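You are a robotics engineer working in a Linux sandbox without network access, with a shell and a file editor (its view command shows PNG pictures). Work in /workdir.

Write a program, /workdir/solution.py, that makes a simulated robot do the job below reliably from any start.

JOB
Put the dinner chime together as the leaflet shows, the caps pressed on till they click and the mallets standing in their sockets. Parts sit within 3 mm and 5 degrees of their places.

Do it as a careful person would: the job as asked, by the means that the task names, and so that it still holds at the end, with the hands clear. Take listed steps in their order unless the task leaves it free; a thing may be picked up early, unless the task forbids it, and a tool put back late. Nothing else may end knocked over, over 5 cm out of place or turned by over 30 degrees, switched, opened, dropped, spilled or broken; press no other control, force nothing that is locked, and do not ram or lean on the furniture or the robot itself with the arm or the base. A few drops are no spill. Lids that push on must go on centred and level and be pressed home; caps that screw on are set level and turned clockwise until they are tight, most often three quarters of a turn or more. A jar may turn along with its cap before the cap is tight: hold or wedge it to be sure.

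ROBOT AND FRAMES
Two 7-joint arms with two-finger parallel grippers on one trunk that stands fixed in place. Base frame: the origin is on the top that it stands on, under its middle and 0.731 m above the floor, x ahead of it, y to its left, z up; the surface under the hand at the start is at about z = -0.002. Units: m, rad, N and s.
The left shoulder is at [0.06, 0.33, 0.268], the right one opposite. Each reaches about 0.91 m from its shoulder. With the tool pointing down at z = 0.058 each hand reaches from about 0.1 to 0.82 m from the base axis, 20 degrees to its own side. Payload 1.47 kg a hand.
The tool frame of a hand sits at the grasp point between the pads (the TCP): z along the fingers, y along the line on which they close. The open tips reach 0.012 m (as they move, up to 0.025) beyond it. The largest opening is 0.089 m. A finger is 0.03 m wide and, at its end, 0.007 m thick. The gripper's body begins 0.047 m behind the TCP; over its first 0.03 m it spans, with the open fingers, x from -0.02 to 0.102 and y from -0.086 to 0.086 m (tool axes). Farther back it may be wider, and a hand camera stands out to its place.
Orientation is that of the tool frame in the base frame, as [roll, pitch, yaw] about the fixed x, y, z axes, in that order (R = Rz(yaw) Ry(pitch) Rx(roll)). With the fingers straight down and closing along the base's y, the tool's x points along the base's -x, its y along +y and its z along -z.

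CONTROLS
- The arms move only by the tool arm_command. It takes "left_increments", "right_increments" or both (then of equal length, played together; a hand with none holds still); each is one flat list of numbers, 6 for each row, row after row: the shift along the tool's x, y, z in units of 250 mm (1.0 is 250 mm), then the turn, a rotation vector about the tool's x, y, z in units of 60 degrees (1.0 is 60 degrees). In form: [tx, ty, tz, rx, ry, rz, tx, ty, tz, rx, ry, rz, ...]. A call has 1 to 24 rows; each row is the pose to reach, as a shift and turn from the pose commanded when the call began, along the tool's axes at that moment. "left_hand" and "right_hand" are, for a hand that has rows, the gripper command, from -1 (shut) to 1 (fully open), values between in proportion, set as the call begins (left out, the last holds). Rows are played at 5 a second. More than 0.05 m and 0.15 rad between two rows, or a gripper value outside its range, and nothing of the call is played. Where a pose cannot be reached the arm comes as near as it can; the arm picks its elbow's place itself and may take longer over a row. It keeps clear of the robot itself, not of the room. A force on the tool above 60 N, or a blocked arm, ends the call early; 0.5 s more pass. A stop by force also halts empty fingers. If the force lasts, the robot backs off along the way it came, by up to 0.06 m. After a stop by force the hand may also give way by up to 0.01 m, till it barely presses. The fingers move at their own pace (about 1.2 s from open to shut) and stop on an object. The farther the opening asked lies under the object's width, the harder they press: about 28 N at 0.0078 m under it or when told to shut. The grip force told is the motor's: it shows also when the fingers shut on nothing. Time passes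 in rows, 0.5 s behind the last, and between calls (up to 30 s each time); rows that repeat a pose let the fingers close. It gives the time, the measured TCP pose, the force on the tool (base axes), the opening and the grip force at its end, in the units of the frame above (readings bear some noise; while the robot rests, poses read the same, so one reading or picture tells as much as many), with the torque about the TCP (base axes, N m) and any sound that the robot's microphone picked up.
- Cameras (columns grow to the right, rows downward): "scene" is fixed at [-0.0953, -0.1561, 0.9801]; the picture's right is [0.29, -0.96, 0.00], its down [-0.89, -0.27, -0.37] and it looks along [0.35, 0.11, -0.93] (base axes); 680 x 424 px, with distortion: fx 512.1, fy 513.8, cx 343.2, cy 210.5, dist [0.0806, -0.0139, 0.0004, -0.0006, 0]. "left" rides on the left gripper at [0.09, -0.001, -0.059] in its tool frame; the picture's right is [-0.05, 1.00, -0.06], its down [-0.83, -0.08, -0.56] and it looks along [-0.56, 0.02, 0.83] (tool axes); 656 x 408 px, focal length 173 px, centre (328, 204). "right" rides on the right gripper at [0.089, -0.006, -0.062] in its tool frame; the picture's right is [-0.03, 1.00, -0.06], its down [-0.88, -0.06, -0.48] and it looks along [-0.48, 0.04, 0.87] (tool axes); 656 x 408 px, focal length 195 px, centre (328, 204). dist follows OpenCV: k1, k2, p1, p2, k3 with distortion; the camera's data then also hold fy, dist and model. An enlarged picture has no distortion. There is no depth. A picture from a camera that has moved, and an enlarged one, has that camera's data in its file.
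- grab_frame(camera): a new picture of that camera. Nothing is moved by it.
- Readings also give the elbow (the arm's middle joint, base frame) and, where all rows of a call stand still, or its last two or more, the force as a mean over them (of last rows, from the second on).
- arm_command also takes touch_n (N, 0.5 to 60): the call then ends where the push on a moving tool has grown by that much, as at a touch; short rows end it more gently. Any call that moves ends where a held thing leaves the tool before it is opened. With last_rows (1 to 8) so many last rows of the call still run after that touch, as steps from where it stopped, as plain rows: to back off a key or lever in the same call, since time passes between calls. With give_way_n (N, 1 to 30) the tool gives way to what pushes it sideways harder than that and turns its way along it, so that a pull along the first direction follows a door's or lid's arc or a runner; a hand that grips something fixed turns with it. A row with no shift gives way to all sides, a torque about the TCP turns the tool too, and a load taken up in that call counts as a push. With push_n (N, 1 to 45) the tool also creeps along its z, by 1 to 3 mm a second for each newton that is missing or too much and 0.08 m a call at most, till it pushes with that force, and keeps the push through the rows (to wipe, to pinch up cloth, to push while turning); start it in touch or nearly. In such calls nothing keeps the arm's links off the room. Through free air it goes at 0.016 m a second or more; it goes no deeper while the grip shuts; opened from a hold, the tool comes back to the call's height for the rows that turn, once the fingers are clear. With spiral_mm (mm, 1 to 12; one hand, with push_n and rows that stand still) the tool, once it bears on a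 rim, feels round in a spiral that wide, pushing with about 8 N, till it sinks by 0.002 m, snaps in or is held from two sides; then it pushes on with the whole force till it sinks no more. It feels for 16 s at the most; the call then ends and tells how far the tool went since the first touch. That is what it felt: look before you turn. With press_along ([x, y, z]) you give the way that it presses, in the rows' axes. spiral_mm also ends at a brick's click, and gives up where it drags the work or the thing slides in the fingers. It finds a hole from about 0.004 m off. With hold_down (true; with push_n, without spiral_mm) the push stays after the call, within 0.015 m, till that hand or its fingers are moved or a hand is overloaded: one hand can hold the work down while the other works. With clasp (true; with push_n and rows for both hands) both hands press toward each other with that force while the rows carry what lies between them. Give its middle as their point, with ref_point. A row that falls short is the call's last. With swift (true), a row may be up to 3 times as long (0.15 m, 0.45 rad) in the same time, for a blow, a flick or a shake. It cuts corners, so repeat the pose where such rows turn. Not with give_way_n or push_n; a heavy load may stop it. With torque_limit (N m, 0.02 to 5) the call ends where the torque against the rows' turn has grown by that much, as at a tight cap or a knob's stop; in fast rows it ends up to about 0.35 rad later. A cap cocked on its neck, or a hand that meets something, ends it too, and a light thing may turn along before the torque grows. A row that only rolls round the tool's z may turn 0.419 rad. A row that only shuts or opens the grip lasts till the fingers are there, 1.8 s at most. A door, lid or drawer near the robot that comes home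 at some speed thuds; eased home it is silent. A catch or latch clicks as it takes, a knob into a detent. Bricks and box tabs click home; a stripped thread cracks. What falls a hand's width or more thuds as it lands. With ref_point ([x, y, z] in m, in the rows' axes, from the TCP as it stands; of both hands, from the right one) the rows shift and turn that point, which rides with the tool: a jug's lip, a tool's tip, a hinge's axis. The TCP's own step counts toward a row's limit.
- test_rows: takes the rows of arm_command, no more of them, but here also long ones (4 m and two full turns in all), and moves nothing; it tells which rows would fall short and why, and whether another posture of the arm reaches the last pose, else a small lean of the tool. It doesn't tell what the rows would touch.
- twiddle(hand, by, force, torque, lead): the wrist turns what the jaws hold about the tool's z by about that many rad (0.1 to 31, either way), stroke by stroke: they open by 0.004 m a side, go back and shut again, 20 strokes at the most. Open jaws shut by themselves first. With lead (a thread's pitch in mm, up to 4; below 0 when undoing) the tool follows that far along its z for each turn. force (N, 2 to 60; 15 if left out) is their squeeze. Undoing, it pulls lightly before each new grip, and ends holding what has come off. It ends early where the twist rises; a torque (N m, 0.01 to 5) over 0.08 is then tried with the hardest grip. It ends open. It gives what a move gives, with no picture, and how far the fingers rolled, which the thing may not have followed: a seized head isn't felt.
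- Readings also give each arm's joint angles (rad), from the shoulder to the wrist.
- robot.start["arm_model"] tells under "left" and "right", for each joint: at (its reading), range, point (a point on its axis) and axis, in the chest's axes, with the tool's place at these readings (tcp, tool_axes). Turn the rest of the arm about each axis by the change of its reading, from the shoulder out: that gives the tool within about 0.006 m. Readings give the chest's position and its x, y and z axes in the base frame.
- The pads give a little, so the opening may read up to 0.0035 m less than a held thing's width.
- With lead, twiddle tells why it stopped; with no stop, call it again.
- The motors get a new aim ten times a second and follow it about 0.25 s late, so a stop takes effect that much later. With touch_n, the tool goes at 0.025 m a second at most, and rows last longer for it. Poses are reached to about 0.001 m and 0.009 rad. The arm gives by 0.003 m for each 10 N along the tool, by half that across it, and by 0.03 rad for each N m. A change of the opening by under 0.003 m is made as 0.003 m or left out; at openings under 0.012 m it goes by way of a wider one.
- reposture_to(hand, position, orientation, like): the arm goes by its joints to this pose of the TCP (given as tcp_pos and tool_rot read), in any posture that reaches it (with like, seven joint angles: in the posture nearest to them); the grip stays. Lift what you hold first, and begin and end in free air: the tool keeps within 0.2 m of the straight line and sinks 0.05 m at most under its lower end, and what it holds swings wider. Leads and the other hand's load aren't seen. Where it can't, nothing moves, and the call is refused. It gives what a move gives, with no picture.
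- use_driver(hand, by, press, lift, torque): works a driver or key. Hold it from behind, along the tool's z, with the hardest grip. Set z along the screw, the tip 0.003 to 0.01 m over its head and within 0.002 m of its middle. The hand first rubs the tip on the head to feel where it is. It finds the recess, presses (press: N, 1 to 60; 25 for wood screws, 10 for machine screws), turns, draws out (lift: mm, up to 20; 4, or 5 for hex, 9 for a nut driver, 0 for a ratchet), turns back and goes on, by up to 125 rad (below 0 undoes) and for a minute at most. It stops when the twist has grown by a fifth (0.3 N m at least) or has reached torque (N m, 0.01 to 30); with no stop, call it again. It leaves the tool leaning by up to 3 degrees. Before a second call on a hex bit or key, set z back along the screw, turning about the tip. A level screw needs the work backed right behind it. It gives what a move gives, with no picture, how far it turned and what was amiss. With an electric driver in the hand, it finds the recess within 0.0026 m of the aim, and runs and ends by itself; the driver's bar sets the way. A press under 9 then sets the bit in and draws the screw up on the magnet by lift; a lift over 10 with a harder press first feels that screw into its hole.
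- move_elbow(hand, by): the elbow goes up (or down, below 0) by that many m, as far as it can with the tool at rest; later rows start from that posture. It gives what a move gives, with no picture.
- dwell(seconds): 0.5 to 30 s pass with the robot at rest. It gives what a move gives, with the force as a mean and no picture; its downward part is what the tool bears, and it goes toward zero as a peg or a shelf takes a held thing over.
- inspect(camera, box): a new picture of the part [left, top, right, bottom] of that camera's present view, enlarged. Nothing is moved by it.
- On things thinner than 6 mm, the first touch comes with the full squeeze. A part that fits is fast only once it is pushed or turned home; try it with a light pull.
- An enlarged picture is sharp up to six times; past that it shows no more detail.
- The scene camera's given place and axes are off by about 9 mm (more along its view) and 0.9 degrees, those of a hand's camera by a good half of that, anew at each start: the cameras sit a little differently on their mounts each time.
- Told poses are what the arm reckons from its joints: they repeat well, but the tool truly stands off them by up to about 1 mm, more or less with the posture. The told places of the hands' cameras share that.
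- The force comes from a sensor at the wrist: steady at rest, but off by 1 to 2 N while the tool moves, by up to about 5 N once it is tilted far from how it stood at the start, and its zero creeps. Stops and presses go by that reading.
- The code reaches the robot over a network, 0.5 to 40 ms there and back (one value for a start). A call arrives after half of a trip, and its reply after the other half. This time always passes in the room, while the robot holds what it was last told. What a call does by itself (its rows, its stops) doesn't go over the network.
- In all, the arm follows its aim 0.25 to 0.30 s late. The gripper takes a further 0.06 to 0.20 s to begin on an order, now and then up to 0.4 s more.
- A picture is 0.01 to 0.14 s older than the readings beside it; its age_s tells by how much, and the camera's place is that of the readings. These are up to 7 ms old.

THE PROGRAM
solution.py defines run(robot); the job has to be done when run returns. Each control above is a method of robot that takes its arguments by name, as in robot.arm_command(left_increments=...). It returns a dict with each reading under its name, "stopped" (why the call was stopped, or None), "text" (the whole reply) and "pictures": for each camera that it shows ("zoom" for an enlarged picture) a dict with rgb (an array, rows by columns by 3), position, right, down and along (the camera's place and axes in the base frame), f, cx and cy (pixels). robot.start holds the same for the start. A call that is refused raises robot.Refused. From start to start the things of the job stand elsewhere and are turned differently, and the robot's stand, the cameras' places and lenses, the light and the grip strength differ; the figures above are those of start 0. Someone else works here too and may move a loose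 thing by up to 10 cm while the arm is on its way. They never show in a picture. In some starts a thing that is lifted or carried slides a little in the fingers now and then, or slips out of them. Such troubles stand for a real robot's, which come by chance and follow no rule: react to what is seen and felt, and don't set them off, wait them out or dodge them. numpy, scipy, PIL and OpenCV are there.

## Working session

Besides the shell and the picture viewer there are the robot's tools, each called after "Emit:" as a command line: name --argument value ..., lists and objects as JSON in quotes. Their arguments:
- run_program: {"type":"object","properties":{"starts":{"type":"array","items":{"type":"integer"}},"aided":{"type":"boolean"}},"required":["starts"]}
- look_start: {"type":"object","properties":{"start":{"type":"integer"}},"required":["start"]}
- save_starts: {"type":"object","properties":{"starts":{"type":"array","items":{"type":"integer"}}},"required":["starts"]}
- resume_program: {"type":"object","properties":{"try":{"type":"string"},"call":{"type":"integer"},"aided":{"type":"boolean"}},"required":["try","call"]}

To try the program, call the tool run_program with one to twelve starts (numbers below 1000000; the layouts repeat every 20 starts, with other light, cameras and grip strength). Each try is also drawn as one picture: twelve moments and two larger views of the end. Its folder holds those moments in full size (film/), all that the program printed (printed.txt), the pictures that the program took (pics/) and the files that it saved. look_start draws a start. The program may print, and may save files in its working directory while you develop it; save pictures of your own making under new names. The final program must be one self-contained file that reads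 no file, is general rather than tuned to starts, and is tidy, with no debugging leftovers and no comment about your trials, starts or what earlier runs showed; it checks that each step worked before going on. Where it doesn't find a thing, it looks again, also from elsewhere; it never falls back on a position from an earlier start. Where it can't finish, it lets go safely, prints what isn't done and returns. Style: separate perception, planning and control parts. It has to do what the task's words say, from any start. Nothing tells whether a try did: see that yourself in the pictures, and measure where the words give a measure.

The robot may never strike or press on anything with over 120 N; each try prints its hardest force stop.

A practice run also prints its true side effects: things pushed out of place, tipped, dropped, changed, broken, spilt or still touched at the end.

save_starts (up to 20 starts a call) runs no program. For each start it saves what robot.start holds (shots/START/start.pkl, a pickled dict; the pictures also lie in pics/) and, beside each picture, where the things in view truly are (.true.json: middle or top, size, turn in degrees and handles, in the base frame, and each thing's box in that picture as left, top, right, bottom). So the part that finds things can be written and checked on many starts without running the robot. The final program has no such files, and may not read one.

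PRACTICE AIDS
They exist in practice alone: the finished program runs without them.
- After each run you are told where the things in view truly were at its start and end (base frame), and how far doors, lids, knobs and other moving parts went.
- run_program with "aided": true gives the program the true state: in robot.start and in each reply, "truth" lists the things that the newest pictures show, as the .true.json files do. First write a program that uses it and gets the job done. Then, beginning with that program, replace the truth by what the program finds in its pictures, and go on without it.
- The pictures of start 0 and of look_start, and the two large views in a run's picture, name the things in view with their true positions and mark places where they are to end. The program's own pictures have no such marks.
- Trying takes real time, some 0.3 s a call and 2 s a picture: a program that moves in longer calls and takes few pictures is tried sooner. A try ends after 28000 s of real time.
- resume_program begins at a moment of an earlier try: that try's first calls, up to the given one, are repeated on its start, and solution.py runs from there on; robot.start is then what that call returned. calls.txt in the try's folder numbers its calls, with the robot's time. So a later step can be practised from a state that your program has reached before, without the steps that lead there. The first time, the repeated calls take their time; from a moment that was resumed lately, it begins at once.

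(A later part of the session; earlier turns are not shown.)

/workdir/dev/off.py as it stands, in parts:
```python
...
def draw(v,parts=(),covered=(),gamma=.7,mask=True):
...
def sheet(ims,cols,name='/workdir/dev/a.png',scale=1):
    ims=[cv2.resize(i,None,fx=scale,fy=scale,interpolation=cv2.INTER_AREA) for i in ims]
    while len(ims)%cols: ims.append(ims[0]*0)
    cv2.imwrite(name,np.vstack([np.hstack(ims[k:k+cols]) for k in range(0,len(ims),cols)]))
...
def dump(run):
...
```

```bash
cd /workdir/dev; sed -n 350,700p src/40_control.py; cat src/90_debug.py
```

```text
                rough = max(known, key=lambda part: part.match)
                if part := self.examine(rough):
                    return part
                refuted.append(rough.mark)
                self.look_round(rough.mark, kind)
            elif unsearched:
                self.look_round(unsearched.pop(0 if kind in BAR_LENGTH else -1), kind)
            else:
                break
        self.searches += 1
        raise Setback('it is not to be found')

    def track_box(self, views, close_views=(), hidden_by=()):
        """Updates the box's place from these views; False if it isn't about where it was."""
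        bench = self.bench
        hidden_by = [*hidden_by, *(seat.part(bench.box) for seat in bench.filled if seat not in BAR_SEATS)]
        box = tracked(bench.box, bench.covered,
                      *([view.without(hidden_by) for view in some] for some in (views, close_views)))
        bench.box = box or bench.box
        return box is not None

    def view_box(self, arm):
        """Views of the box from above, which also tell anew where it stands."""
        bench = self.bench
        for _ in range(3):
            points = np.concatenate([part.skin[::50] for part in (bench.box, *bench.seated)])
            views = self.views_of(self.call(arm), points, 0.015, 0.26)
            if self.track_box(views):
                return views
            self.seek_box()
        raise Setback('the box is not to be seen clearly')

    def audit(self, arm):
        """Looks whether the parts are in their seats, and strikes off those that are not."""
        bench = self.bench
        views = self.view_box(arm)
        parts = {seat: seat.part(bench.box) for seat in bench.filled}
        for seat, part in parts.items():
            others = [parts[other] for other in parts if other is not seat and other not in BAR_SEATS]
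            if not sits(part, [view.without(others) for view in views]):
                bench.filled.remove(seat)


# =============================================================================
# Control: the job
# =============================================================================

class Assembly:
    """Takes the parts to their seats in the leaflet's order."""

    def __init__(self, robot):
        self.troubles = (Setback, robot.Refused, ValueError, cv2.error)
        self.arms = [Arm(robot, side) for side in ('left', 'right')]
        self.bench = Bench([(0, 0)] + [arm.linkage.shoulder[:2] for arm in self.arms])
        self.scout = Scout(self.arms, self.bench)
        self.clicked = []
        self.tried, self.nudged, self.misses = [], [], 0
        self.taken_from = None

    def undone(self):
        missing = [f'{seat.name} is not in its place' for seat in SEATS if seat not in self.bench.filled]
        return missing + [f'{seat.name} has not clicked' for seat in CAP_SEATS
                          if seat in self.bench.filled and seat not in self.clicked]

    def work(self):
        for arm in sorted(self.arms, key=lambda arm: -arm.aim.p[1] * arm.outward):
            arm.unwind()
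        self.persist('getting the bearings', 3, self.scout.get_bearings)
        left, right = self.arms
        for seats, arm in ((BAR_SEATS, left), (CAP_SEATS, right), (MALLET_SEATS, right)):
            for _ in range(3):
                for seat in seats:
                    self.persist(f'fitting {seat.name}', 8, self.fit_part, seat)
                    if seat in CAP_SEATS and seat not in self.clicked:
                        self.persist(f'pressing {seat.name}', 3, self.press, arm, seat)
                self.persist('checking the chime', 3, self.scout.audit, arm)
                if all(seat in self.bench.filled for seat in seats):
                    break

    def persist(self, what, goes, step, *arguments):
        """Has so many goes at a step, and frees the hands after each that fails."""
        for _ in range(goes):
            try:
                return step(*arguments)
            except self.troubles as trouble:
                print(f'While {what}: {trouble}.')
                self.free_hands()
        raise Setback(f'{what} has failed {goes} times')

    def free_hands(self):
        """Puts what a hand still holds back where it was taken, or else down where it is."""
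        for arm in self.arms:
            for _ in range(2):
                with suppress(*self.troubles):
                    if arm.load:
                        self.scout.call(arm)
                        self.put_down(arm, *returning_poses(arm.load, self.taken_from, self.bench.room()))
            with suppress(*self.troubles):
                if arm.load:
                    self.set_down(arm, arm.aim.p[2])

    def fit_part(self, seat):
        """Finds a part, gets it free and the right way up, and puts it into its seat."""
        arm = self.arms[0]
        for _ in range(16):
            if seat in self.bench.filled:
                return
            try:
                if not any(arm.load for arm in self.arms):
                    part = self.scout.locate(seat.kind)
                    arm = self.scout.arm_at(part.mark)
                    if not self.pick(arm, part, seatings(seat, self.bench.box) * int(right_way_up(part))):
                        self.nudge(arm, part)
                    continue
                arm = self.scout.call(next(arm for arm in self.arms if arm.load))
                if right_way_up(self.taken_from):
                    self.insert(arm, seat)
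                elif seat.kind == 'cap':
                    self.put_down(arm, *tipped_poses(arm.load, self.taken_from, self.bench.room(), arm.linkage.shoulder))
                else:
                    self.hand_over(arm)
            except (Slip, Cramp) as trouble:
                print(f'While fitting {seat.name}: {trouble}.')
                if isinstance(trouble, Slip):
                    self.scout.look_round(arm.tool.p, seat.kind)
        raise Setback('it does not get into its seat')

    def pick(self, arm, part, goals):
        """Takes a part with a grip that also serves to put it down in one of the poses `goals`.

        False, with nothing moved, if the fingers have no room for that.
        """
        room, options = self.bench.room(taking=part), grips(part)
        tight = tightness(options, room, self.tried)
        if tight.min() > (160, 70, 10, -1)[self.misses]:
            self.misses = 0
            return False
        costs = grip_costs(options, tight, part, goals, room, arm.linkage, arm.joints)
        index, way = arm.choose([[grip.tool.shifted(UP * 0.04), grip.tool] for grip in options], costs, room)
        grip = options[index]
        arm.open_to(grip.opening)
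        self.tried, self.misses = self.tried + [grip.tool], self.misses + 1
        self.come_down(arm, way)
        if not still_there(part, arm.look(part.skin[::20], 0.015), self.bench.parts):
            raise Setback('it is no longer where it was seen')
        self.close_on(arm, part, grip)
        self.tried, self.nudged, self.misses, self.taken_from = [], [], 0, part
        self.bench.loose.remove(part)
        arm.play([arm.aim.shifted(UP * rise * MM) for rise in (4, 12, 25)])
        arm.check_load()
        return True

    def close_on(self, arm, part, grip):
        """Feels its way straight into a grip and shuts the fingers; backs out if that fails."""
        start = arm.aim
        arm.feel(grip.tool.p - start.p, 4)
        if (grip.tool.p - arm.tool.p) @ unit(grip.tool.p - start.p) < 2 * MM:
            arm.open_to(0)
            if arm.holds(part):
                arm.load = settled_in_grip(part, grip.point, arm.tool)
                arm.pinch = arm.tool.inner(grip.point) * (1, 0, 1)
                return
            arm.open_to(grip.opening)
        arm.move(start)
        raise Setback('the fingers did not get round it')

    def nudge(self, arm, part):
        """Shifts a part with the shut fingers, to where they have room to grip it."""
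        room = self.bench.room(taking=part)
        options, costs = nudges(part, self.bench.box, room, self.nudged)
        if not options:
            raise Setback('it is hemmed in')
        costs = costs + arm.linkage.strain([nudge.tool for nudge in options], arm.joints)
        ways = [[nudge.tool.shifted(UP * 0.025), nudge.tool, nudge.tool.shifted(nudge.shift)] for nudge in options]
        arm.open_to(0)
        index, way = arm.choose(ways, costs, self.bench.room())
        nudge = options[index]
        self.nudged.append(nudge)
        self.come_down(arm, way)
        touched = arm.feel(-UP * (0.03 if nudge.pressing else 0.025), 3)
        if touched:
            arm.play([arm.aim.shifted(UP * (-2 if nudge.pressing else 2) * MM)])
        start = arm.aim
        arm.feel(nudge.shift, 7 if nudge.pressing else 3)
        self.bench.loose[self.bench.loose.index(part)] = replace(part.shifted(arm.aim.p - start.p), match=2.0)
        arm.play([arm.aim.shifted(UP * 0.025)])

    def hand_over(self, giver):
        """Turns a bar over by passing it to the other hand."""
        taker, = (arm for arm in self.arms if arm is not giver)
        room, poses = self.bench.room(), offering_poses(giver.outward)
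        costs = room.crowding(poses, giver.width) + np.arange(len(poses))
        giver.move(*giver.choose([[pose] for pose in poses], costs, room)[1])
        bar = self.measure_load(giver, giver.look(giver.tool.outer(giver.load.skin[::20]), 0.012))
        options = taking_over(bar, giver.tool.outer(giver.pinch))
        ways = [[grip.tool.shifted(-back * grip.tool.R[:, 2]) for back in (0.12, 0.03, 0)] for grip in options]
        index, way = taker.choose(ways, [grip.cost - grip.tool.R[2, 0] for grip in options], room)
        taker.open_to(options[index].opening)
        taker.move(*way, ways[index][1])
        self.close_on(taker, bar, options[index])
        self.taken_from = self.taken_from.overturned()
        self.let_go(giver, options[index].opening)
        giver.move(giver.aim.shifted(-0.08 * giver.aim.R[:, 2]))

    def come_down(self, arm, way):
        """Follows a route, and feels its way down the end of it, where unseen things might stand."""
        goal = way[-1]
        safe = min(way[-2].p[2], self.bench.table + 0.13)
        if safe < goal.p[2] + 5 * MM:
            arm.move(*way)
            return
        above = goal.shifted(UP * (safe - goal.p[2]))
        arm.move(*way[:-1], above)
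        if arm.feel(goal.p - arm.aim.p, 5, 4 * MM):
            arm.move(above)
            raise Setback('the hand met something on its way down')

    def carry_over(self, arm, seat):
        """Carries the load to a little above its seat."""
        box, room = self.bench.box, self.bench.room()
        poses = [tool_for(arm.load, goal) for goal in seatings(seat, box)]
        costs = room.crowding(poses, release_opening(arm.load)) + arm.linkage.strain(poses, arm.joints)
        height = seat.entry * MM * box.tall + 0.014
        ways = [[pose.shifted(UP * height), pose, *retreat(pose, arm.load)] for pose in poses]
        costs = costs + arm.linkage.strain([way[-1] for way in ways], arm.joints) / 2
        self.come_down(arm, arm.choose(ways, costs, room)[1])

    def measure_load(self, arm, view):
        """Tells anew from this view how the load sits in the fingers, and gives it in the base frame."""
        held = held_part(arm.tool.carrying(arm.load), view, arm.tool.outer(arm.pinch))
        if held.match < 0.35:
            raise Setback('it is not to be made out in the fingers')
        arm.load = arm.tool.seeing(held)
        return held

    def line_up(self, arm, seat):
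        """Looks at the load and the box till the one hangs over its seat on the other.

        Gives the tool pose in which the load would be home.
        """
        for _ in range(5):
            held, box = arm.tool.carrying(arm.load), self.bench.box
            entry = seat.entry * MM * box.tall
            close = arm.look(np.vstack([held.skin[::20], box.at(seat.place)]), 0.012)
            held = self.measure_load(arm, close)
            if not self.scout.track_box([arm.look(box.skin[::50], 0.01)], [close], [held]):
                self.scout.view_box(arm)
                self.carry_over(arm, seat)
                continue
            home = tool_for(arm.load, nearest_seating(seat, self.bench.box, held))
            above = home.shifted(UP * (entry + 0.014))
            if distance(above.outer(arm.load.skin[::20]), held.skin[::20]).max() < 3 * MM:
                return home
            arm.move(above)
        raise Setback('it does not line up with its seat')

    def insert(self, arm, seat):
        """Lowers the load into its seat. Where it lands on the pin or rim instead, it tries just beside."""
        self.carry_over(arm, seat)
        arm.clicked = False
        for along, across in ((0, 0), (0, 0), (1.5, 0), (-1.5, 0), (0, 1.5), (0, -1.5), (3, 0), (-3, 0)):
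            home = self.line_up(arm, seat)
            above, entry = arm.aim, seat.entry * MM * self.bench.box.tall
            sideways = unit(home.R[:, 1] * (1, 1, 0))
            home = home.shifted((across * sideways + along * np.cross(UP, sideways)) * MM)
            arm.move(home.shifted(UP * (entry + 4 * MM)))
            for force in (5, 8):
                met = arm.feel(UP * (home.p[2] - (seat.slack + 2) * MM - arm.aim.p[2]), force)
                arm.check_load()
                if met and abs(arm.tool.p[2] - home.p[2]) < seat.slack * MM:
                    self.bench.filled.append(seat)
                    self.clicked = [other for other in self.clicked if other is not seat] + [seat] * arm.clicked
                    self.let_go(arm, release_opening(arm.load))
                    return
            arm.move(above)
        self.free_hands()
        self.scout.view_box(arm)
        raise Setback('it does not go down')

    def let_go(self, arm, opening):
        part, arm.load = arm.load, None
        arm.open_to(opening)
        arm.move(*retreat(arm.aim, part))

    def set_down(self, arm, drop):
        """Lowers the load till it touches, and leaves it there as a loose part."""
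        arm.feel(-UP * drop, 4)
        self.bench.loose.append(arm.tool.carrying(replace(arm.load, match=2.0)))
        self.let_go(arm, arm.load.girth + 0.008)

    def put_down(self, arm, poses, costs):
        """Leaves the load as a loose part, in the best of these tool poses."""
        room = self.bench.room()
        costs = costs + room.crowding(poses, release_opening(arm.load)) + arm.linkage.strain(poses, arm.joints)
        self.come_down(arm, arm.choose([[pose.shifted(UP * 0.025), pose] for pose in poses], costs, room)[1])
        self.set_down(arm, 0.04)

    def press(self, arm, seat):
        """Presses a cap with the shut fingers, harder and harder till it clicks."""
        self.scout.call(arm)
        room, cap = self.bench.room(), seat.part(self.bench.box)
        top = cap.at((0, 0, CAP[-1][0])) + UP * (finger_reach(0) + 2 * MM)
        poses = [Pose(top, pointing(heading * DEG)) for heading in range(0, 360, 15)]
        costs = room.crowding(poses, 0) + arm.linkage.strain(poses, arm.joints)
        _, way = arm.choose([[pose.shifted(UP * 0.014), pose] for pose in poses], costs, room)
        arm.move(*way)
        arm.open_to(0)
        if not self.scout.track_box([arm.look(self.bench.box.skin[::50], 0.01)]):
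            self.scout.view_box(arm)
            raise Setback('the box is no longer where it was seen')
        arm.move(way[-1].shifted(seat.part(self.bench.box).p - cap.p))
        above, unloaded, arm.clicked = arm.aim, arm.force, False
        if arm.feel(-UP * 0.02, 4):
            touching = arm.aim
            for _ in range(16):
                push = arm.force - unloaded
                if arm.clicked or push[2] > 50:
                    break
                if not arm.play([arm.aim.shifted(push * (0.2, 0.2, 0) * MM - UP * 2 * MM)]):
                    break
            arm.play(between(arm.aim, touching, 5 * MM, 1))
        arm.move(above)
        if not arm.clicked:
            self.scout.audit(arm)
            raise Setback('it did not click')
        self.clicked.append(seat)


def run(robot):
    job = Assembly(robot)
    try:
        job.work()
    except job.troubles as trouble:
        print(f'Stopping: {trouble}.')
    try:
        job.free_hands()
        job.scout.call(None)
    except job.troubles as trouble:
        print(f'While clearing the hands away: {trouble}.')
    undone = job.undone()
    print('Not done: ' + '; '.join(undone) + '.' if undone else 'The chime is put together.')


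# ---- development layer (never part of the final file) ----
import sys, pickle, time, traceback, builtins
np.set_printoptions(suppress=True, linewidth=200, precision=1)
_LOG = open('log.txt', 'w'); _VIEWS = []; _STATE = dict(truth=None, clock=0, calls=0)
def _log(*a):
    builtins.print(f"{_STATE['clock']:6.1f} c{_STATE['calls']} v{len(_VIEWS)-1}", *a, file=_LOG, flush=True)
def print(*a):
    builtins.print(*a); _log('PRINT', *a)
    if isinstance(sys.exc_info()[1], (ValueError, cv2.error)): _log('PRINT', traceback.format_exc())
class _Robot:
    def __init__(s, r): s.r = r; s.start = r.start; s.Refused = r.Refused
    def __getattr__(s, n):
        def call(**k):
            _STATE['calls'] += 1
            try: r = getattr(s.r, n)(**k)
            except s.r.Refused as e:
                _log('REFUSED', n, e); raise
            _STATE['clock'] = r.get('clock', _STATE['clock'])
            if r.get('truth') and n in ('inspect', 'grab_frame'): _STATE['truth'] = r['truth']
            if n == 'test_rows' and 'every row' not in r['text']: _log('  short:', r['text'][:160].replace('\n', ' '))
            odd = {x: r[x] for x in r if x == 'heard' or 'reach' in x and n not in ('test_rows', 'move_elbow')}
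            if r['stopped'] and 'as much as was asked' not in r['stopped'] or odd: _log('  reply', r['stopped'], odd)
            return r
        return call
def _err(p):
    if p is None: return 'None'
    s = f'{p.kind} m{p.match:.2f} at{p.p*1000}'
    name = {'box': 'chime box', 'cap': 'bar cap', 'mallet': 'chime mallet'}.get(p.kind, p.kind + ' spot tone bar')
    T = [t for t in _STATE['truth'] or [] if t['name'] == name]
    tilt = np.degrees(np.arccos(np.clip(p.R[2, 2], -1, 1)))
    if not T: return s + f' tilt{tilt:.1f}'
    c = p.at((0, 0, {'box': -9.5, 'cap': 0, 'mallet': 80}.get(p.kind, -4)))
    t = min(T, key=lambda t: distance(c, t['centre']))
    s += f" err{(c - t['centre'])*1000} tilt{tilt:.1f}/{t.get('tilt')}"
    if p.kind not in ('cap', 'mallet'): s += f" dyaw{(np.degrees(bearing(p.R[:, 0])) - t['yaw'] + 45) % 90 - 45:.1f}"
    if p.kind == 'mallet': s += f" tall{p.tall:.3f}/{t['size'][2]/.16:.3f}"
    return s
def _wrap(owner, name, after):
    g = owner if isinstance(owner, dict) else None
    f = g[name] if g else getattr(owner, name)
    def w(*a, **k):
        r = f(*a, **k)
        try: after(r, *a, **k)
        except Exception as e: _log('debug error', name, repr(e))
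        return r
    g.__setitem__(name, w) if g else setattr(owner, name, w)
def _pose(p):
    lean = swing(-UP, p.R[:, 2])
    return f'{p.p*1000} h{np.degrees(bearing(-lean.T @ p.R[:, 0])):.0f} tilt{np.degrees(np.arcsin(p.R[2, 0])):.0f} roll{np.degrees(np.arcsin(p.R[2, 1])):.0f}'
def _keep(v, arm, *a, **k):
    _VIEWS.append(dict(side=arm.side, rgb=cv2.imencode('.png', v.rgb)[1], told=(v.told.p, v.told.R), f=v.f, centre=v.centre, tool=(v.tool.p, v.tool.R),
                       width=v.width, truth=_STATE['truth'], load=arm.load and vars(arm.load), pinch=getattr(arm, 'pinch', None), joints=arm.joints, call=_STATE['calls'], loose=[vars(p) for p in _JOB[0].bench.loose],
                       box=_JOB[0].bench.box and vars(_JOB[0].bench.box), filled=[s.name for s in _JOB[0].bench.filled]))
_JOB = []
_wrap(Assembly, '__init__', lambda r, s, *a: _JOB.append(s))
_wrap(Arm, 'look', _keep)
_wrap(Arm, 'choose', lambda r, s, ways, costs, room: _log(' choose', s.side, f'cost{costs[r[0]]:.1f} rank{int((costs < costs[r[0]]).sum())}', _pose(ways[r[0]][-1]), f'top{r[1][0].p[2]*1000:.0f} q{s.joints}'))
_wrap(Arm, 'feel', lambda r, s, shift, *a: _log('  feel', r, f'of{shift[2]*1000:.1f} z{s.tool.p[2]*1000:.1f} w{s.width*1000:.1f} F{s.force}'))
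_wrap(Scout, 'calibrate', lambda r, s: _log('cal', _err(s.bench.box), f'wide{s.bench.box.wide:.4f}', [a.camera.error * 1000 for a in s.arms]))
_wrap(Scout, 'seek_box', lambda r, s: _log('seek', _err(s.bench.box)))
_wrap(Scout, 'survey', lambda r, s, arm, *a: [_log('survey', arm.side, _err(p)) for p in s.bench.loose if p.p[1] * arm.outward > -0.12])
_wrap(Scout, 'examine', lambda r, *a: _log('examine', _err(r)))
_wrap(Scout, 'track_box', lambda r, s, *a: _log(' track', r, _err(s.bench.box)))
_wrap(globals(), 'held_part', lambda r, p, v, *a: _log(' held', _err(r), 'moved', (r.p - p.p) @ v.tool.R * 1000, turn_of(r.R @ p.R.T) @ v.tool.R / DEG, f'w{v.width*1000:.1f}/{p.girth*1000:.1f}'))
_wrap(globals(), 'fit', lambda r, *a, **k: _STATE.__setitem__('fit', r))
_wrap(globals(), 'sits', lambda r, p, *a: _log(' sits', r, _err(_STATE['fit']), 'off', (_STATE['fit'].p - p.p) * 1000))
_wrap(Assembly, 'pick', lambda r, *a: _log(' picked', r))
_wrap(globals(), 'still_there', lambda r, *a: _log(' hover', r, _err(_STATE['fit'])))
_wrap(globals(), 'tightness', lambda r, *a: _log(f' tight {r.min():.1f}'))
_wrap(Assembly, 'nudge', lambda r, *a: _log('NUDGED'))
_wrap(Assembly, 'hand_over', lambda r, *a: _log('HANDED'))
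_wrap(Assembly, 'set_down', lambda r, *a: _log('SET DOWN'))
_wrap(Scout, 'look_round', lambda r, s, place, kind: _log('ROUND', place * 1000, [_err(p) for p in s.bench.loose if p.kind == kind]))
_wrap(Arm, 'unwind', lambda r, s: _STATE['calls'] > 5 and _log('UNWOUND', s.side))
_wrap(Assembly, 'insert', lambda r, s, arm, seat: _log('SEATED', seat.name))
_wrap(Arm, 'play', lambda r, s, *a, **k: np.linalg.norm(s.force) > 9 and _log('   force', s.force, s.tool.p * 1000))
_run = run
def run(robot):
    t0 = time.process_time()
    try: _run(_Robot(robot))
    except Exception as e: _log(traceback.format_exc()); print('CRASH', repr(e))
    job = _JOB[0]
    print(f"clock {_STATE['clock']:.0f} calls {_STATE['calls']} views {len(_VIEWS)} cpu {time.process_time()-t0:.0f}")
    pickle.dump(dict(views=_VIEWS, cams={a.side: dict(mount=(a.camera.told_mount.p, a.camera.told_mount.R), f=a.camera.f, error=a.camera.error, white=a.camera.white) for a in job.arms},
                     clutter=job.bench.clutter.astype(np.float32), wood=job.bench.woodwork.astype(np.float32)), open('dump.pkl', 'wb'))
```

```bash
cd /workdir/dev; cat off.py; cat t48.py; cat build.sh buildh.sh; cat harness.py; cat lg.sh; cat rep.py; cat ed.py
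```

```text
import pickle, glob, time, sys, warnings
src=''.join(open(f).read() for f in sorted(glob.glob('/workdir/dev/src/[0-8]*.py')))
open('/workdir/dev/sol.py','w').write(src)
sys.path.insert(0,'/workdir/dev')
from sol import *
def load(path):
    d=pickle.load(open(path,'rb')); cams={}; views=[]
    for side,(Rm,tm,f) in d['mount'].items():
        pic=dict(right=Rm[:,0],down=Rm[:,1],along=Rm[:,2],position=tm,f=f,rgb=np.zeros((408,656,3)))
        cams[side]=Camera(pic,Pose(np.zeros(3),np.eye(3)))
    for e in d['log']:
        if 'read' not in e: continue
        s=e['side']; r=e['read'][s]
        tool=Pose(np.array(r[s+'_tcp_pos']),Rotation.from_euler('xyz',r[s+'_tool_rot']).as_matrix())
        v=View(e['pic'],cams[s],tool,r[s+'_width']); v.tag=e['tag']; v.side=s; views.append(v)
    return d,cams,views
def draw(v,parts=(),covered=(),gamma=.7,mask=True):
    im=(255*np.clip(v.rgb/v.camera.white/255,0,1)**gamma).astype(np.uint8)[:,:,::-1].copy()
    if mask: im[cv2.morphologyEx(v.open,cv2.MORPH_GRADIENT,np.ones((2,2)))>0]=(255,0,255)
    for p in parts:
        if p is None: continue
        for st in (box_strokes(p,v,covered,True) if p.kind=="box" else outline(p,v)):
            for q in v.project(p.at(st[0])).round().astype(int):
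                if 0<=q[0]<im.shape[1] and 0<=q[1]<im.shape[0]: im[q[1],q[0]]=(0,255,0)
    return im
def sheet(ims,cols,name='/workdir/dev/a.png',scale=1):
    ims=[cv2.resize(i,None,fx=scale,fy=scale,interpolation=cv2.INTER_AREA) for i in ims]
    while len(ims)%cols: ims.append(ims[0]*0)
    cv2.imwrite(name,np.vstack([np.hstack(ims[k:k+cols]) for k in range(0,len(ims),cols)]))
def yaw(p): return np.degrees(np.arctan2(p.R[1,0],p.R[0,0]))
np.set_printoptions(suppress=True,linewidth=200,precision=3)
ALL={s.name:s for s in BAR_SEATS+CAP_SEATS+MALLET_SEATS}
def dump(run):
    d=pickle.load(open(glob.glob(f'/workdir/runs/{run}/dump.pkl')[0],'rb')); cams={}; views=[]
    for side,c in d['cams'].items():
        p,R=c['mount']; cam=cams[side]=Camera(dict(right=R[:,0],down=R[:,1],along=R[:,2],position=p,f=c['f'],rgb=np.zeros((408,656,3))),Pose(np.zeros(3),np.eye(3)))
        cam.error,cam.white=c['error'],c['white']
    class L(dict):
        def __missing__(s,k):
            e=d['views'][k]; p,R=e['told']
            v=View(dict(right=R[:,0],down=R[:,1],along=R[:,2],position=p,f=e['f'],cx=e['centre'][0]+.5,cy=e['centre'][1]+.5,rgb=cv2.imdecode(e['rgb'],1)),cams[e['side']],Pose(*e['tool']),e['width'])
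            v.side,v.truth,v.pinch,v.k=e['side'],e['truth'],e['pinch'],k
            v.load=e['load'] and Part(**e['load']); v.box=e['box'] and Part(**e['box']); v.filled=[ALL[n] for n in e['filled']]; v.covered=[x.kind for x in v.filled if x in BAR_SEATS]
            s[k]=v; return v
    return d,cams,L()
from t43 import *
ims=[]
runs=[r.split('/')[-1] for r in sorted(glob.glob('/workdir/runs/02[23459]_start*'))]
for run in runs[-20:]:
    d,cams,V=dump(run); P=d['clutter']; v=V[len(d['views'])-1]
    im=np.full((200,360,3),255,np.uint8)
    def px(p): return np.column_stack([180-p[:,1]*250,200-p[:,0]*250]).astype(int)
    P=P[np.argsort(P[:,2])]
    for q,z in zip(px(P),P[:,2]): cv2.circle(im,tuple(q),0,(int(np.clip(z*1500,0,255)),0,200))
    for q in px(d['wood']): cv2.circle(im,tuple(q),0,(0,160,0))
    for q in px(v.box.skin[::40]): cv2.circle(im,tuple(q),0,(0,0,0))
    cv2.putText(im,run,(5,195),0,.4,(0,0,0)); im[0]=0; im[:,0]=0
    ims.append(im)
sheet(ims,4)
#!/bin/sh
# build.sh [final]
cd /workdir/dev
if [ "$1" = final ]; then cat src/[0-8]*.py > ../solution.py; else cat src/*.py > ../solution.py; fi
python -m py_compile ../solution.py && wc -l ../solution.py; rm -rf ../__pycache__
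#!/bin/sh
cd /workdir/dev; ./build.sh; sed "s/= KINDS/= $1/" harness.py >> ../solution.py


# ---- practice harness: opens the fingers during a carry (never part of the final file) ----
_DROPS = dict(rng=None, left=None)
_DROP_KINDS = KINDS
_move0 = Arm.move
def _move(s, *poses):
    if _DROPS['rng'] is None:
        _DROPS['rng'] = np.random.default_rng(int(s.robot.start['pictures']['left']['rgb'].sum()))
        _DROPS['left'] = list(_DROP_KINDS)
    rng = _DROPS['rng']
    if s.load and len(poses) > 6 and s.load.kind in _DROPS['left'] and rng.random() < 0.7:
        _DROPS['left'].remove(s.load.kind)
        k = int(rng.integers(2, len(poses) - 2))
        _log('HARNESS drop', s.load.kind, k, len(poses))
        s.play(list(poses[:k]))
        s.play(list(poses[k:k + 3]), **{f'{s.side}_hand': float(2 * (s.width + 0.006) / MAX_OPENING - 1)})
        if s.load.kind == 'mallet': s.open_to(0.035)
        s.open_to(0)
        s.check_load()
        poses = poses[k + 2:]
    return _move0(s, *poses)
Arm.move = _move
#!/bin/sh
# lg.sh RUN [from] [n]
grep -v 'held\|track\|force\|sits\|feel False\|short:' /workdir/runs/$1/log.txt | sed 's/ q\[.*//; s/  */ /g; s/ tall[^ ]*//g; s/PRINT While//' | grep -v 'choose.*tilt14\|picked True' | awk -v a=${2:-0} '{c=substr($2,2)+0; if (c>=a) {$1=""; print}}' | cut -c1-${4:-140} | head -${3:-50}
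import sys,glob,re
from collections import Counter
N=int(sys.argv[2]) if len(sys.argv)>2 else 14
for r in sorted(glob.glob(f'/workdir/runs/{sys.argv[1]}'),key=lambda r:int(r.split('start')[-1])):
    L=[re.sub(' +',' ',l).strip() for l in open(r+'/log.txt')]
    print('==',r.split('/')[-1]); seen=Counter(); out=[]; tries=[]; n=0
    for l in L:
        if ' held ' in l: n+=1
        if 'SEATED' in l: tries.append(n); n=0
        m=re.search(r' m(\d\.\d\d) ',l); m=float(m[1]) if m else 1
        e=re.search(r'err\[(.*?)\]',l); e=max(abs(float(x)) for x in e[1].split()) if e else 0
        c=re.search(r'cost([\d.]+) rank(\d+)',l)
        mv=re.search(r'moved \[(.*?)\] \[(.*?)\]',l); mv=max(abs(float(x)) for x in (mv[1]+' '+mv[2]).split()) if mv else 0
        if any(w in l for w in ('seek','clock','put together','ROUND','Not done','left the tool')): continue
        if ' survey' in l: show=e>6
        else: show=m<0.62 or e>2.2 or mv>2.5 or any(w in l for w in ('PRINT','NUDGED','HANDED','UNWOUND','SET DOWN','REFUSED')) or ('reply' in l and 'snap' not in l) or 'examine None' in l or c and (float(c[1])>30 or int(c[2])>2) or ' False' in l and 'feel' not in l
        key=' '.join(l.split()[3:5])+(l[-25:] if 'PRINT' in l else '')
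        if show:
            seen[key]+=1
            if seen[key]<=2: out.append(re.sub(r' q\[.*|PRINT While | tall\S+','',l.split(' ',1)[1])[:140])
    print('\n'.join(out[:N]+[f'looks per seat {tries}']))
import glob
def sub(old,new,count=1):
    hits=[(f,open(f).read()) for f in sorted(glob.glob('/workdir/dev/src/*.py'))]
    hits=[(f,s) for f,s in hits if old in s]
    n=sum(s.count(old) for f,s in hits)
    assert n==count or count==0 and n, (n,old[:80])
    for f,s in hits: open(f,'w').write(s.replace(old,new))
def block(start,end,new):
    hits=[(f,open(f).read()) for f in sorted(glob.glob('/workdir/dev/src/*.py'))]
    hits=[(f,s) for f,s in hits if start in s]
    assert len(hits)==1 and hits[0][1].count(start)==1,start
    f,s=hits[0]; a=s.index(start); b=s.index(end,a+len(start)) if end else len(s)
    open(f,'w').write(s[:a]+new+s[b:])
```

```bash
cd /workdir/dev; ./lg.sh 033_start142 0 70 170
```

```text
 c119 v-1 choose left cost4.2 rank0 [281.7 407.5 258.3] h-140 tilt0 roll0 top258
 c126 v2 ROUND [360. 360. 0.] ['red m1.00 at[304.3 414.1 12.1] err[ 0.3 1.1 -0.8] tilt0.3/0 dyaw-0.2']
 c127 v2 choose left cost2.8 rank0 [236.7 446.6 140.4] h-160 tilt0 roll0 top258
 c133 v5 examine red m1.00 at[304. 413.7 12.2] err[ 0. 0.7 -0.8] tilt0.6/0 dyaw-0.2
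 c133 v5 tight 0.0
 c134 v5 choose left cost6.4 rank0 [303.9 413.9 31. ] h-170 tilt0 roll1 top140
 c138 v6 hover True red m0.97 at[304.1 413.6 12.2] err[ 0.1 0.6 -0.8] tilt0.6/0 dyaw-0.2
 c142 v6 HARNESS flip
 c143 v6 choose left cost0.0 rank0 [340. 15. 400.] h90 tilt90 roll0 top400
 c148 v7 choose right cost10.5 rank0 [340.9 -25. 357.1] h-90 tilt90 roll-0 top356
 c156 v7 HANDED
 c160 v7 choose right cost3.4 rank0 [333.9 87. 62.8] h96 tilt-0 roll-0 top357
 c165 v7 feel True of-40.0 z60.5 w28.0 F[-0.6 0. 0.9]
 c167 v7 SET DOWN
 c171 v7 choose left cost3.0 rank0 [449.8 342.2 258.3] h60 tilt0 roll0 top308
 c177 v10 ROUND [360. 360. 0.] []
 c178 v10 choose left cost5.9 rank0 [281.3 422.6 253.8] h160 tilt-20 roll0 top258
 c185 v13 ROUND [200. 360. 0.] []
 c193 v16 ROUND [360. 120. 0.] ['red m1.00 at[339.8 44.7 44.3] err[ 0.8 0.6 -0.7] tilt1.0/179 dyaw-0.4']
 c200 v19 examine red m1.00 at[339.6 44.7 44.1] err[ 0.5 0.6 -0.9] tilt1.3/179 dyaw-0.3
 c200 v19 tight 0.0
 c201 v19 choose left cost10.9 rank0 [338.3 58.1 62.9] h97 tilt1 roll1 top156
 c205 v20 hover True red m1.00 at[339.3 44.5 44.1] err[ 0.3 0.4 -0.9] tilt1.3/179 dyaw-0.3
 c210 v20 choose left cost1.1 rank0 [343.1 129.3 98.3] h6 tilt0 roll-0 top101
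 c216 v22 feel True of-29.2 z67.7 w28.0 F[-0.9 1.3 2. ]
 c218 v22 SEATED the red bar
 c219 v22 choose left cost2.6 rank0 [413.1 344. 141.8] h40 tilt0 roll0 top142
 c225 v25 examine yellow m1.00 at[338.1 351.1 12.2] err[ 0.1 0.1 -0.7] tilt0.4/0 dyaw0.2
 c225 v25 tight 0.0
 c226 v25 choose left cost11.0 rank0 [338. 351.2 31.1] h-180 tilt0 roll0 top142
 c230 v26 hover True yellow m1.00 at[338.3 351.2 12.2] err[ 0.3 0.2 -0.7] tilt0.4/0 dyaw0.2
 c235 v26 choose left cost1.4 rank0 [334.9 79.5 98. ] h-174 tilt0 roll0 top101
 c240 v28 feel True of-29.4 z67.3 w28.0 F[-0.6 0.6 0.3]
 c242 v28 SEATED the yellow bar
 c250 v31 examine green m1.00 at[322. 305.1 12. ] err[ 0. 1.1 -0.9] tilt0.3/0 dyaw0.2
 c250 v31 tight 0.0
 c251 v31 choose left cost7.4 rank0 [322. 305. 30.9] h-178 tilt0 roll-0 top124
 c256 v32 hover True green m1.00 at[321.8 305.1 12. ] err[-0.2 1.1 -0.9] tilt0.3/0 dyaw0.2
 c261 v32 choose left cost1.7 rank0 [340.8 31. 98.1] h-174 tilt-0 roll0 top101
 c266 v34 feel True of-29.2 z67.3 w28.0 F[-0.4 0.3 -0.5]
 c268 v34 SEATED the green bar
 c276 v37 examine blue m0.98 at[323.6 256.9 12.1] err[-0.4 0.8 -0.9] tilt0.5/0 dyaw-0.1
 c276 v37 tight 0.0
 c277 v37 choose left cost5.8 rank0 [323.5 257. 31. ] h9 tilt-0 roll-0 top125
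 c281 v38 hover True blue m0.99 at[323.8 256.6 12.1] err[-0.2 0.6 -0.9] tilt0.5/0 dyaw-0.1
 c285 v38 HARNESS flip
 c286 v38 choose left cost0.0 rank0 [340. 15. 400.] h90 tilt90 roll0 top400
 c290 v39 choose right cost10.5 rank0 [340.7 -26.6 358.4] h-90 tilt90 roll0 top358
 c298 v39 HANDED
 c302 v39 choose right cost1.3 rank0 [184.7 155. 18.9] h-36 tilt-0 roll-0 top358
 c307 v39 feel True of-40.0 z17.7 w28.0 F[ 0.1 -0.3 -0.1]
 c309 v39 SET DOWN
 c313 v39 choose left cost3.2 rank0 [449.8 342.2 258.3] h60 tilt0 roll0 top308
 c319 v42 ROUND [360. 360. 0.] []
 c320 v42 choose left cost6.2 rank0 [281.3 422.6 253.8] h160 tilt-20 roll0 top258
 c327 v45 ROUND [200. 360. 0.] ['blue m1.00 at[149.4 181.6 -0.5] err[-190.6 189.6 -406.4] tilt0.5/90 dyaw-34.3']
 c335 v48 examine blue m1.00 at[149. 181.3 -0.4] err[-191. 189.3 -406.3] tilt0.8/90 dyaw-34.4
 c335 v48 tight 0.0
 c336 v48 choose left cost20.0 rank0 [153.6 178.4 20. ] h-36 tilt15 roll-1 top112
 c340 v49 hover True blue m1.00 at[149. 181.3 -0.4] err[-191. 189.2 -406.3] tilt0.8/90 dyaw-34.4
 c345 v49 choose left cost2.9 rank0 [332.4 -19.1 98.9] h-174 tilt15 roll0 top111
 c353 v51 feel True of-29.3 z69.0 w28.0 F[ 0.3 -0.4 -0.3]
 c355 v51 SEATED the blue bar
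 c362 v54 Traceback (most recent call last):
 "solution.py", line 2180, in run
 _run(_Robot(robot))

 "solution.py", line 2089, in run
```

```bash
cd /workdir/dev; cat > t53.py <<'E'
from off import *
d,cams,V=dump('033_start142')
sheet([draw(V[k],mask=False) for k in (4,18,47,52)],2)
E
python t53.py; tail -12 /workdir/runs/033_start142/log.txt | cut -c1-200
```

```text
  File "solution.py", line 1830, in work
    self.persist(f'fitting {seat.name}', 8, self.fit_part, seat)
    ~~~~~~~~~~~~^^^^^^^^^^^^^^^^^^^^^^^^^^^^^^^^^^^^^^^^^^^^^^^^
  File "solution.py", line 1841, in persist
    return step(*arguments)
  File "solution.py", line 2231, in _fit
    if seat.kind == 'cap': raise SystemError('end of the practice')
                           ^^^^^^^^^^^^^^^^^^^^^^^^^^^^^^^^^^^^^^^^
SystemError: end of the practice

 628.1 c362 v54 PRINT CRASH SystemError('end of the practice')
 628.1 c362 v54 PRINT clock 628 calls 362 views 55 cpu 46
```

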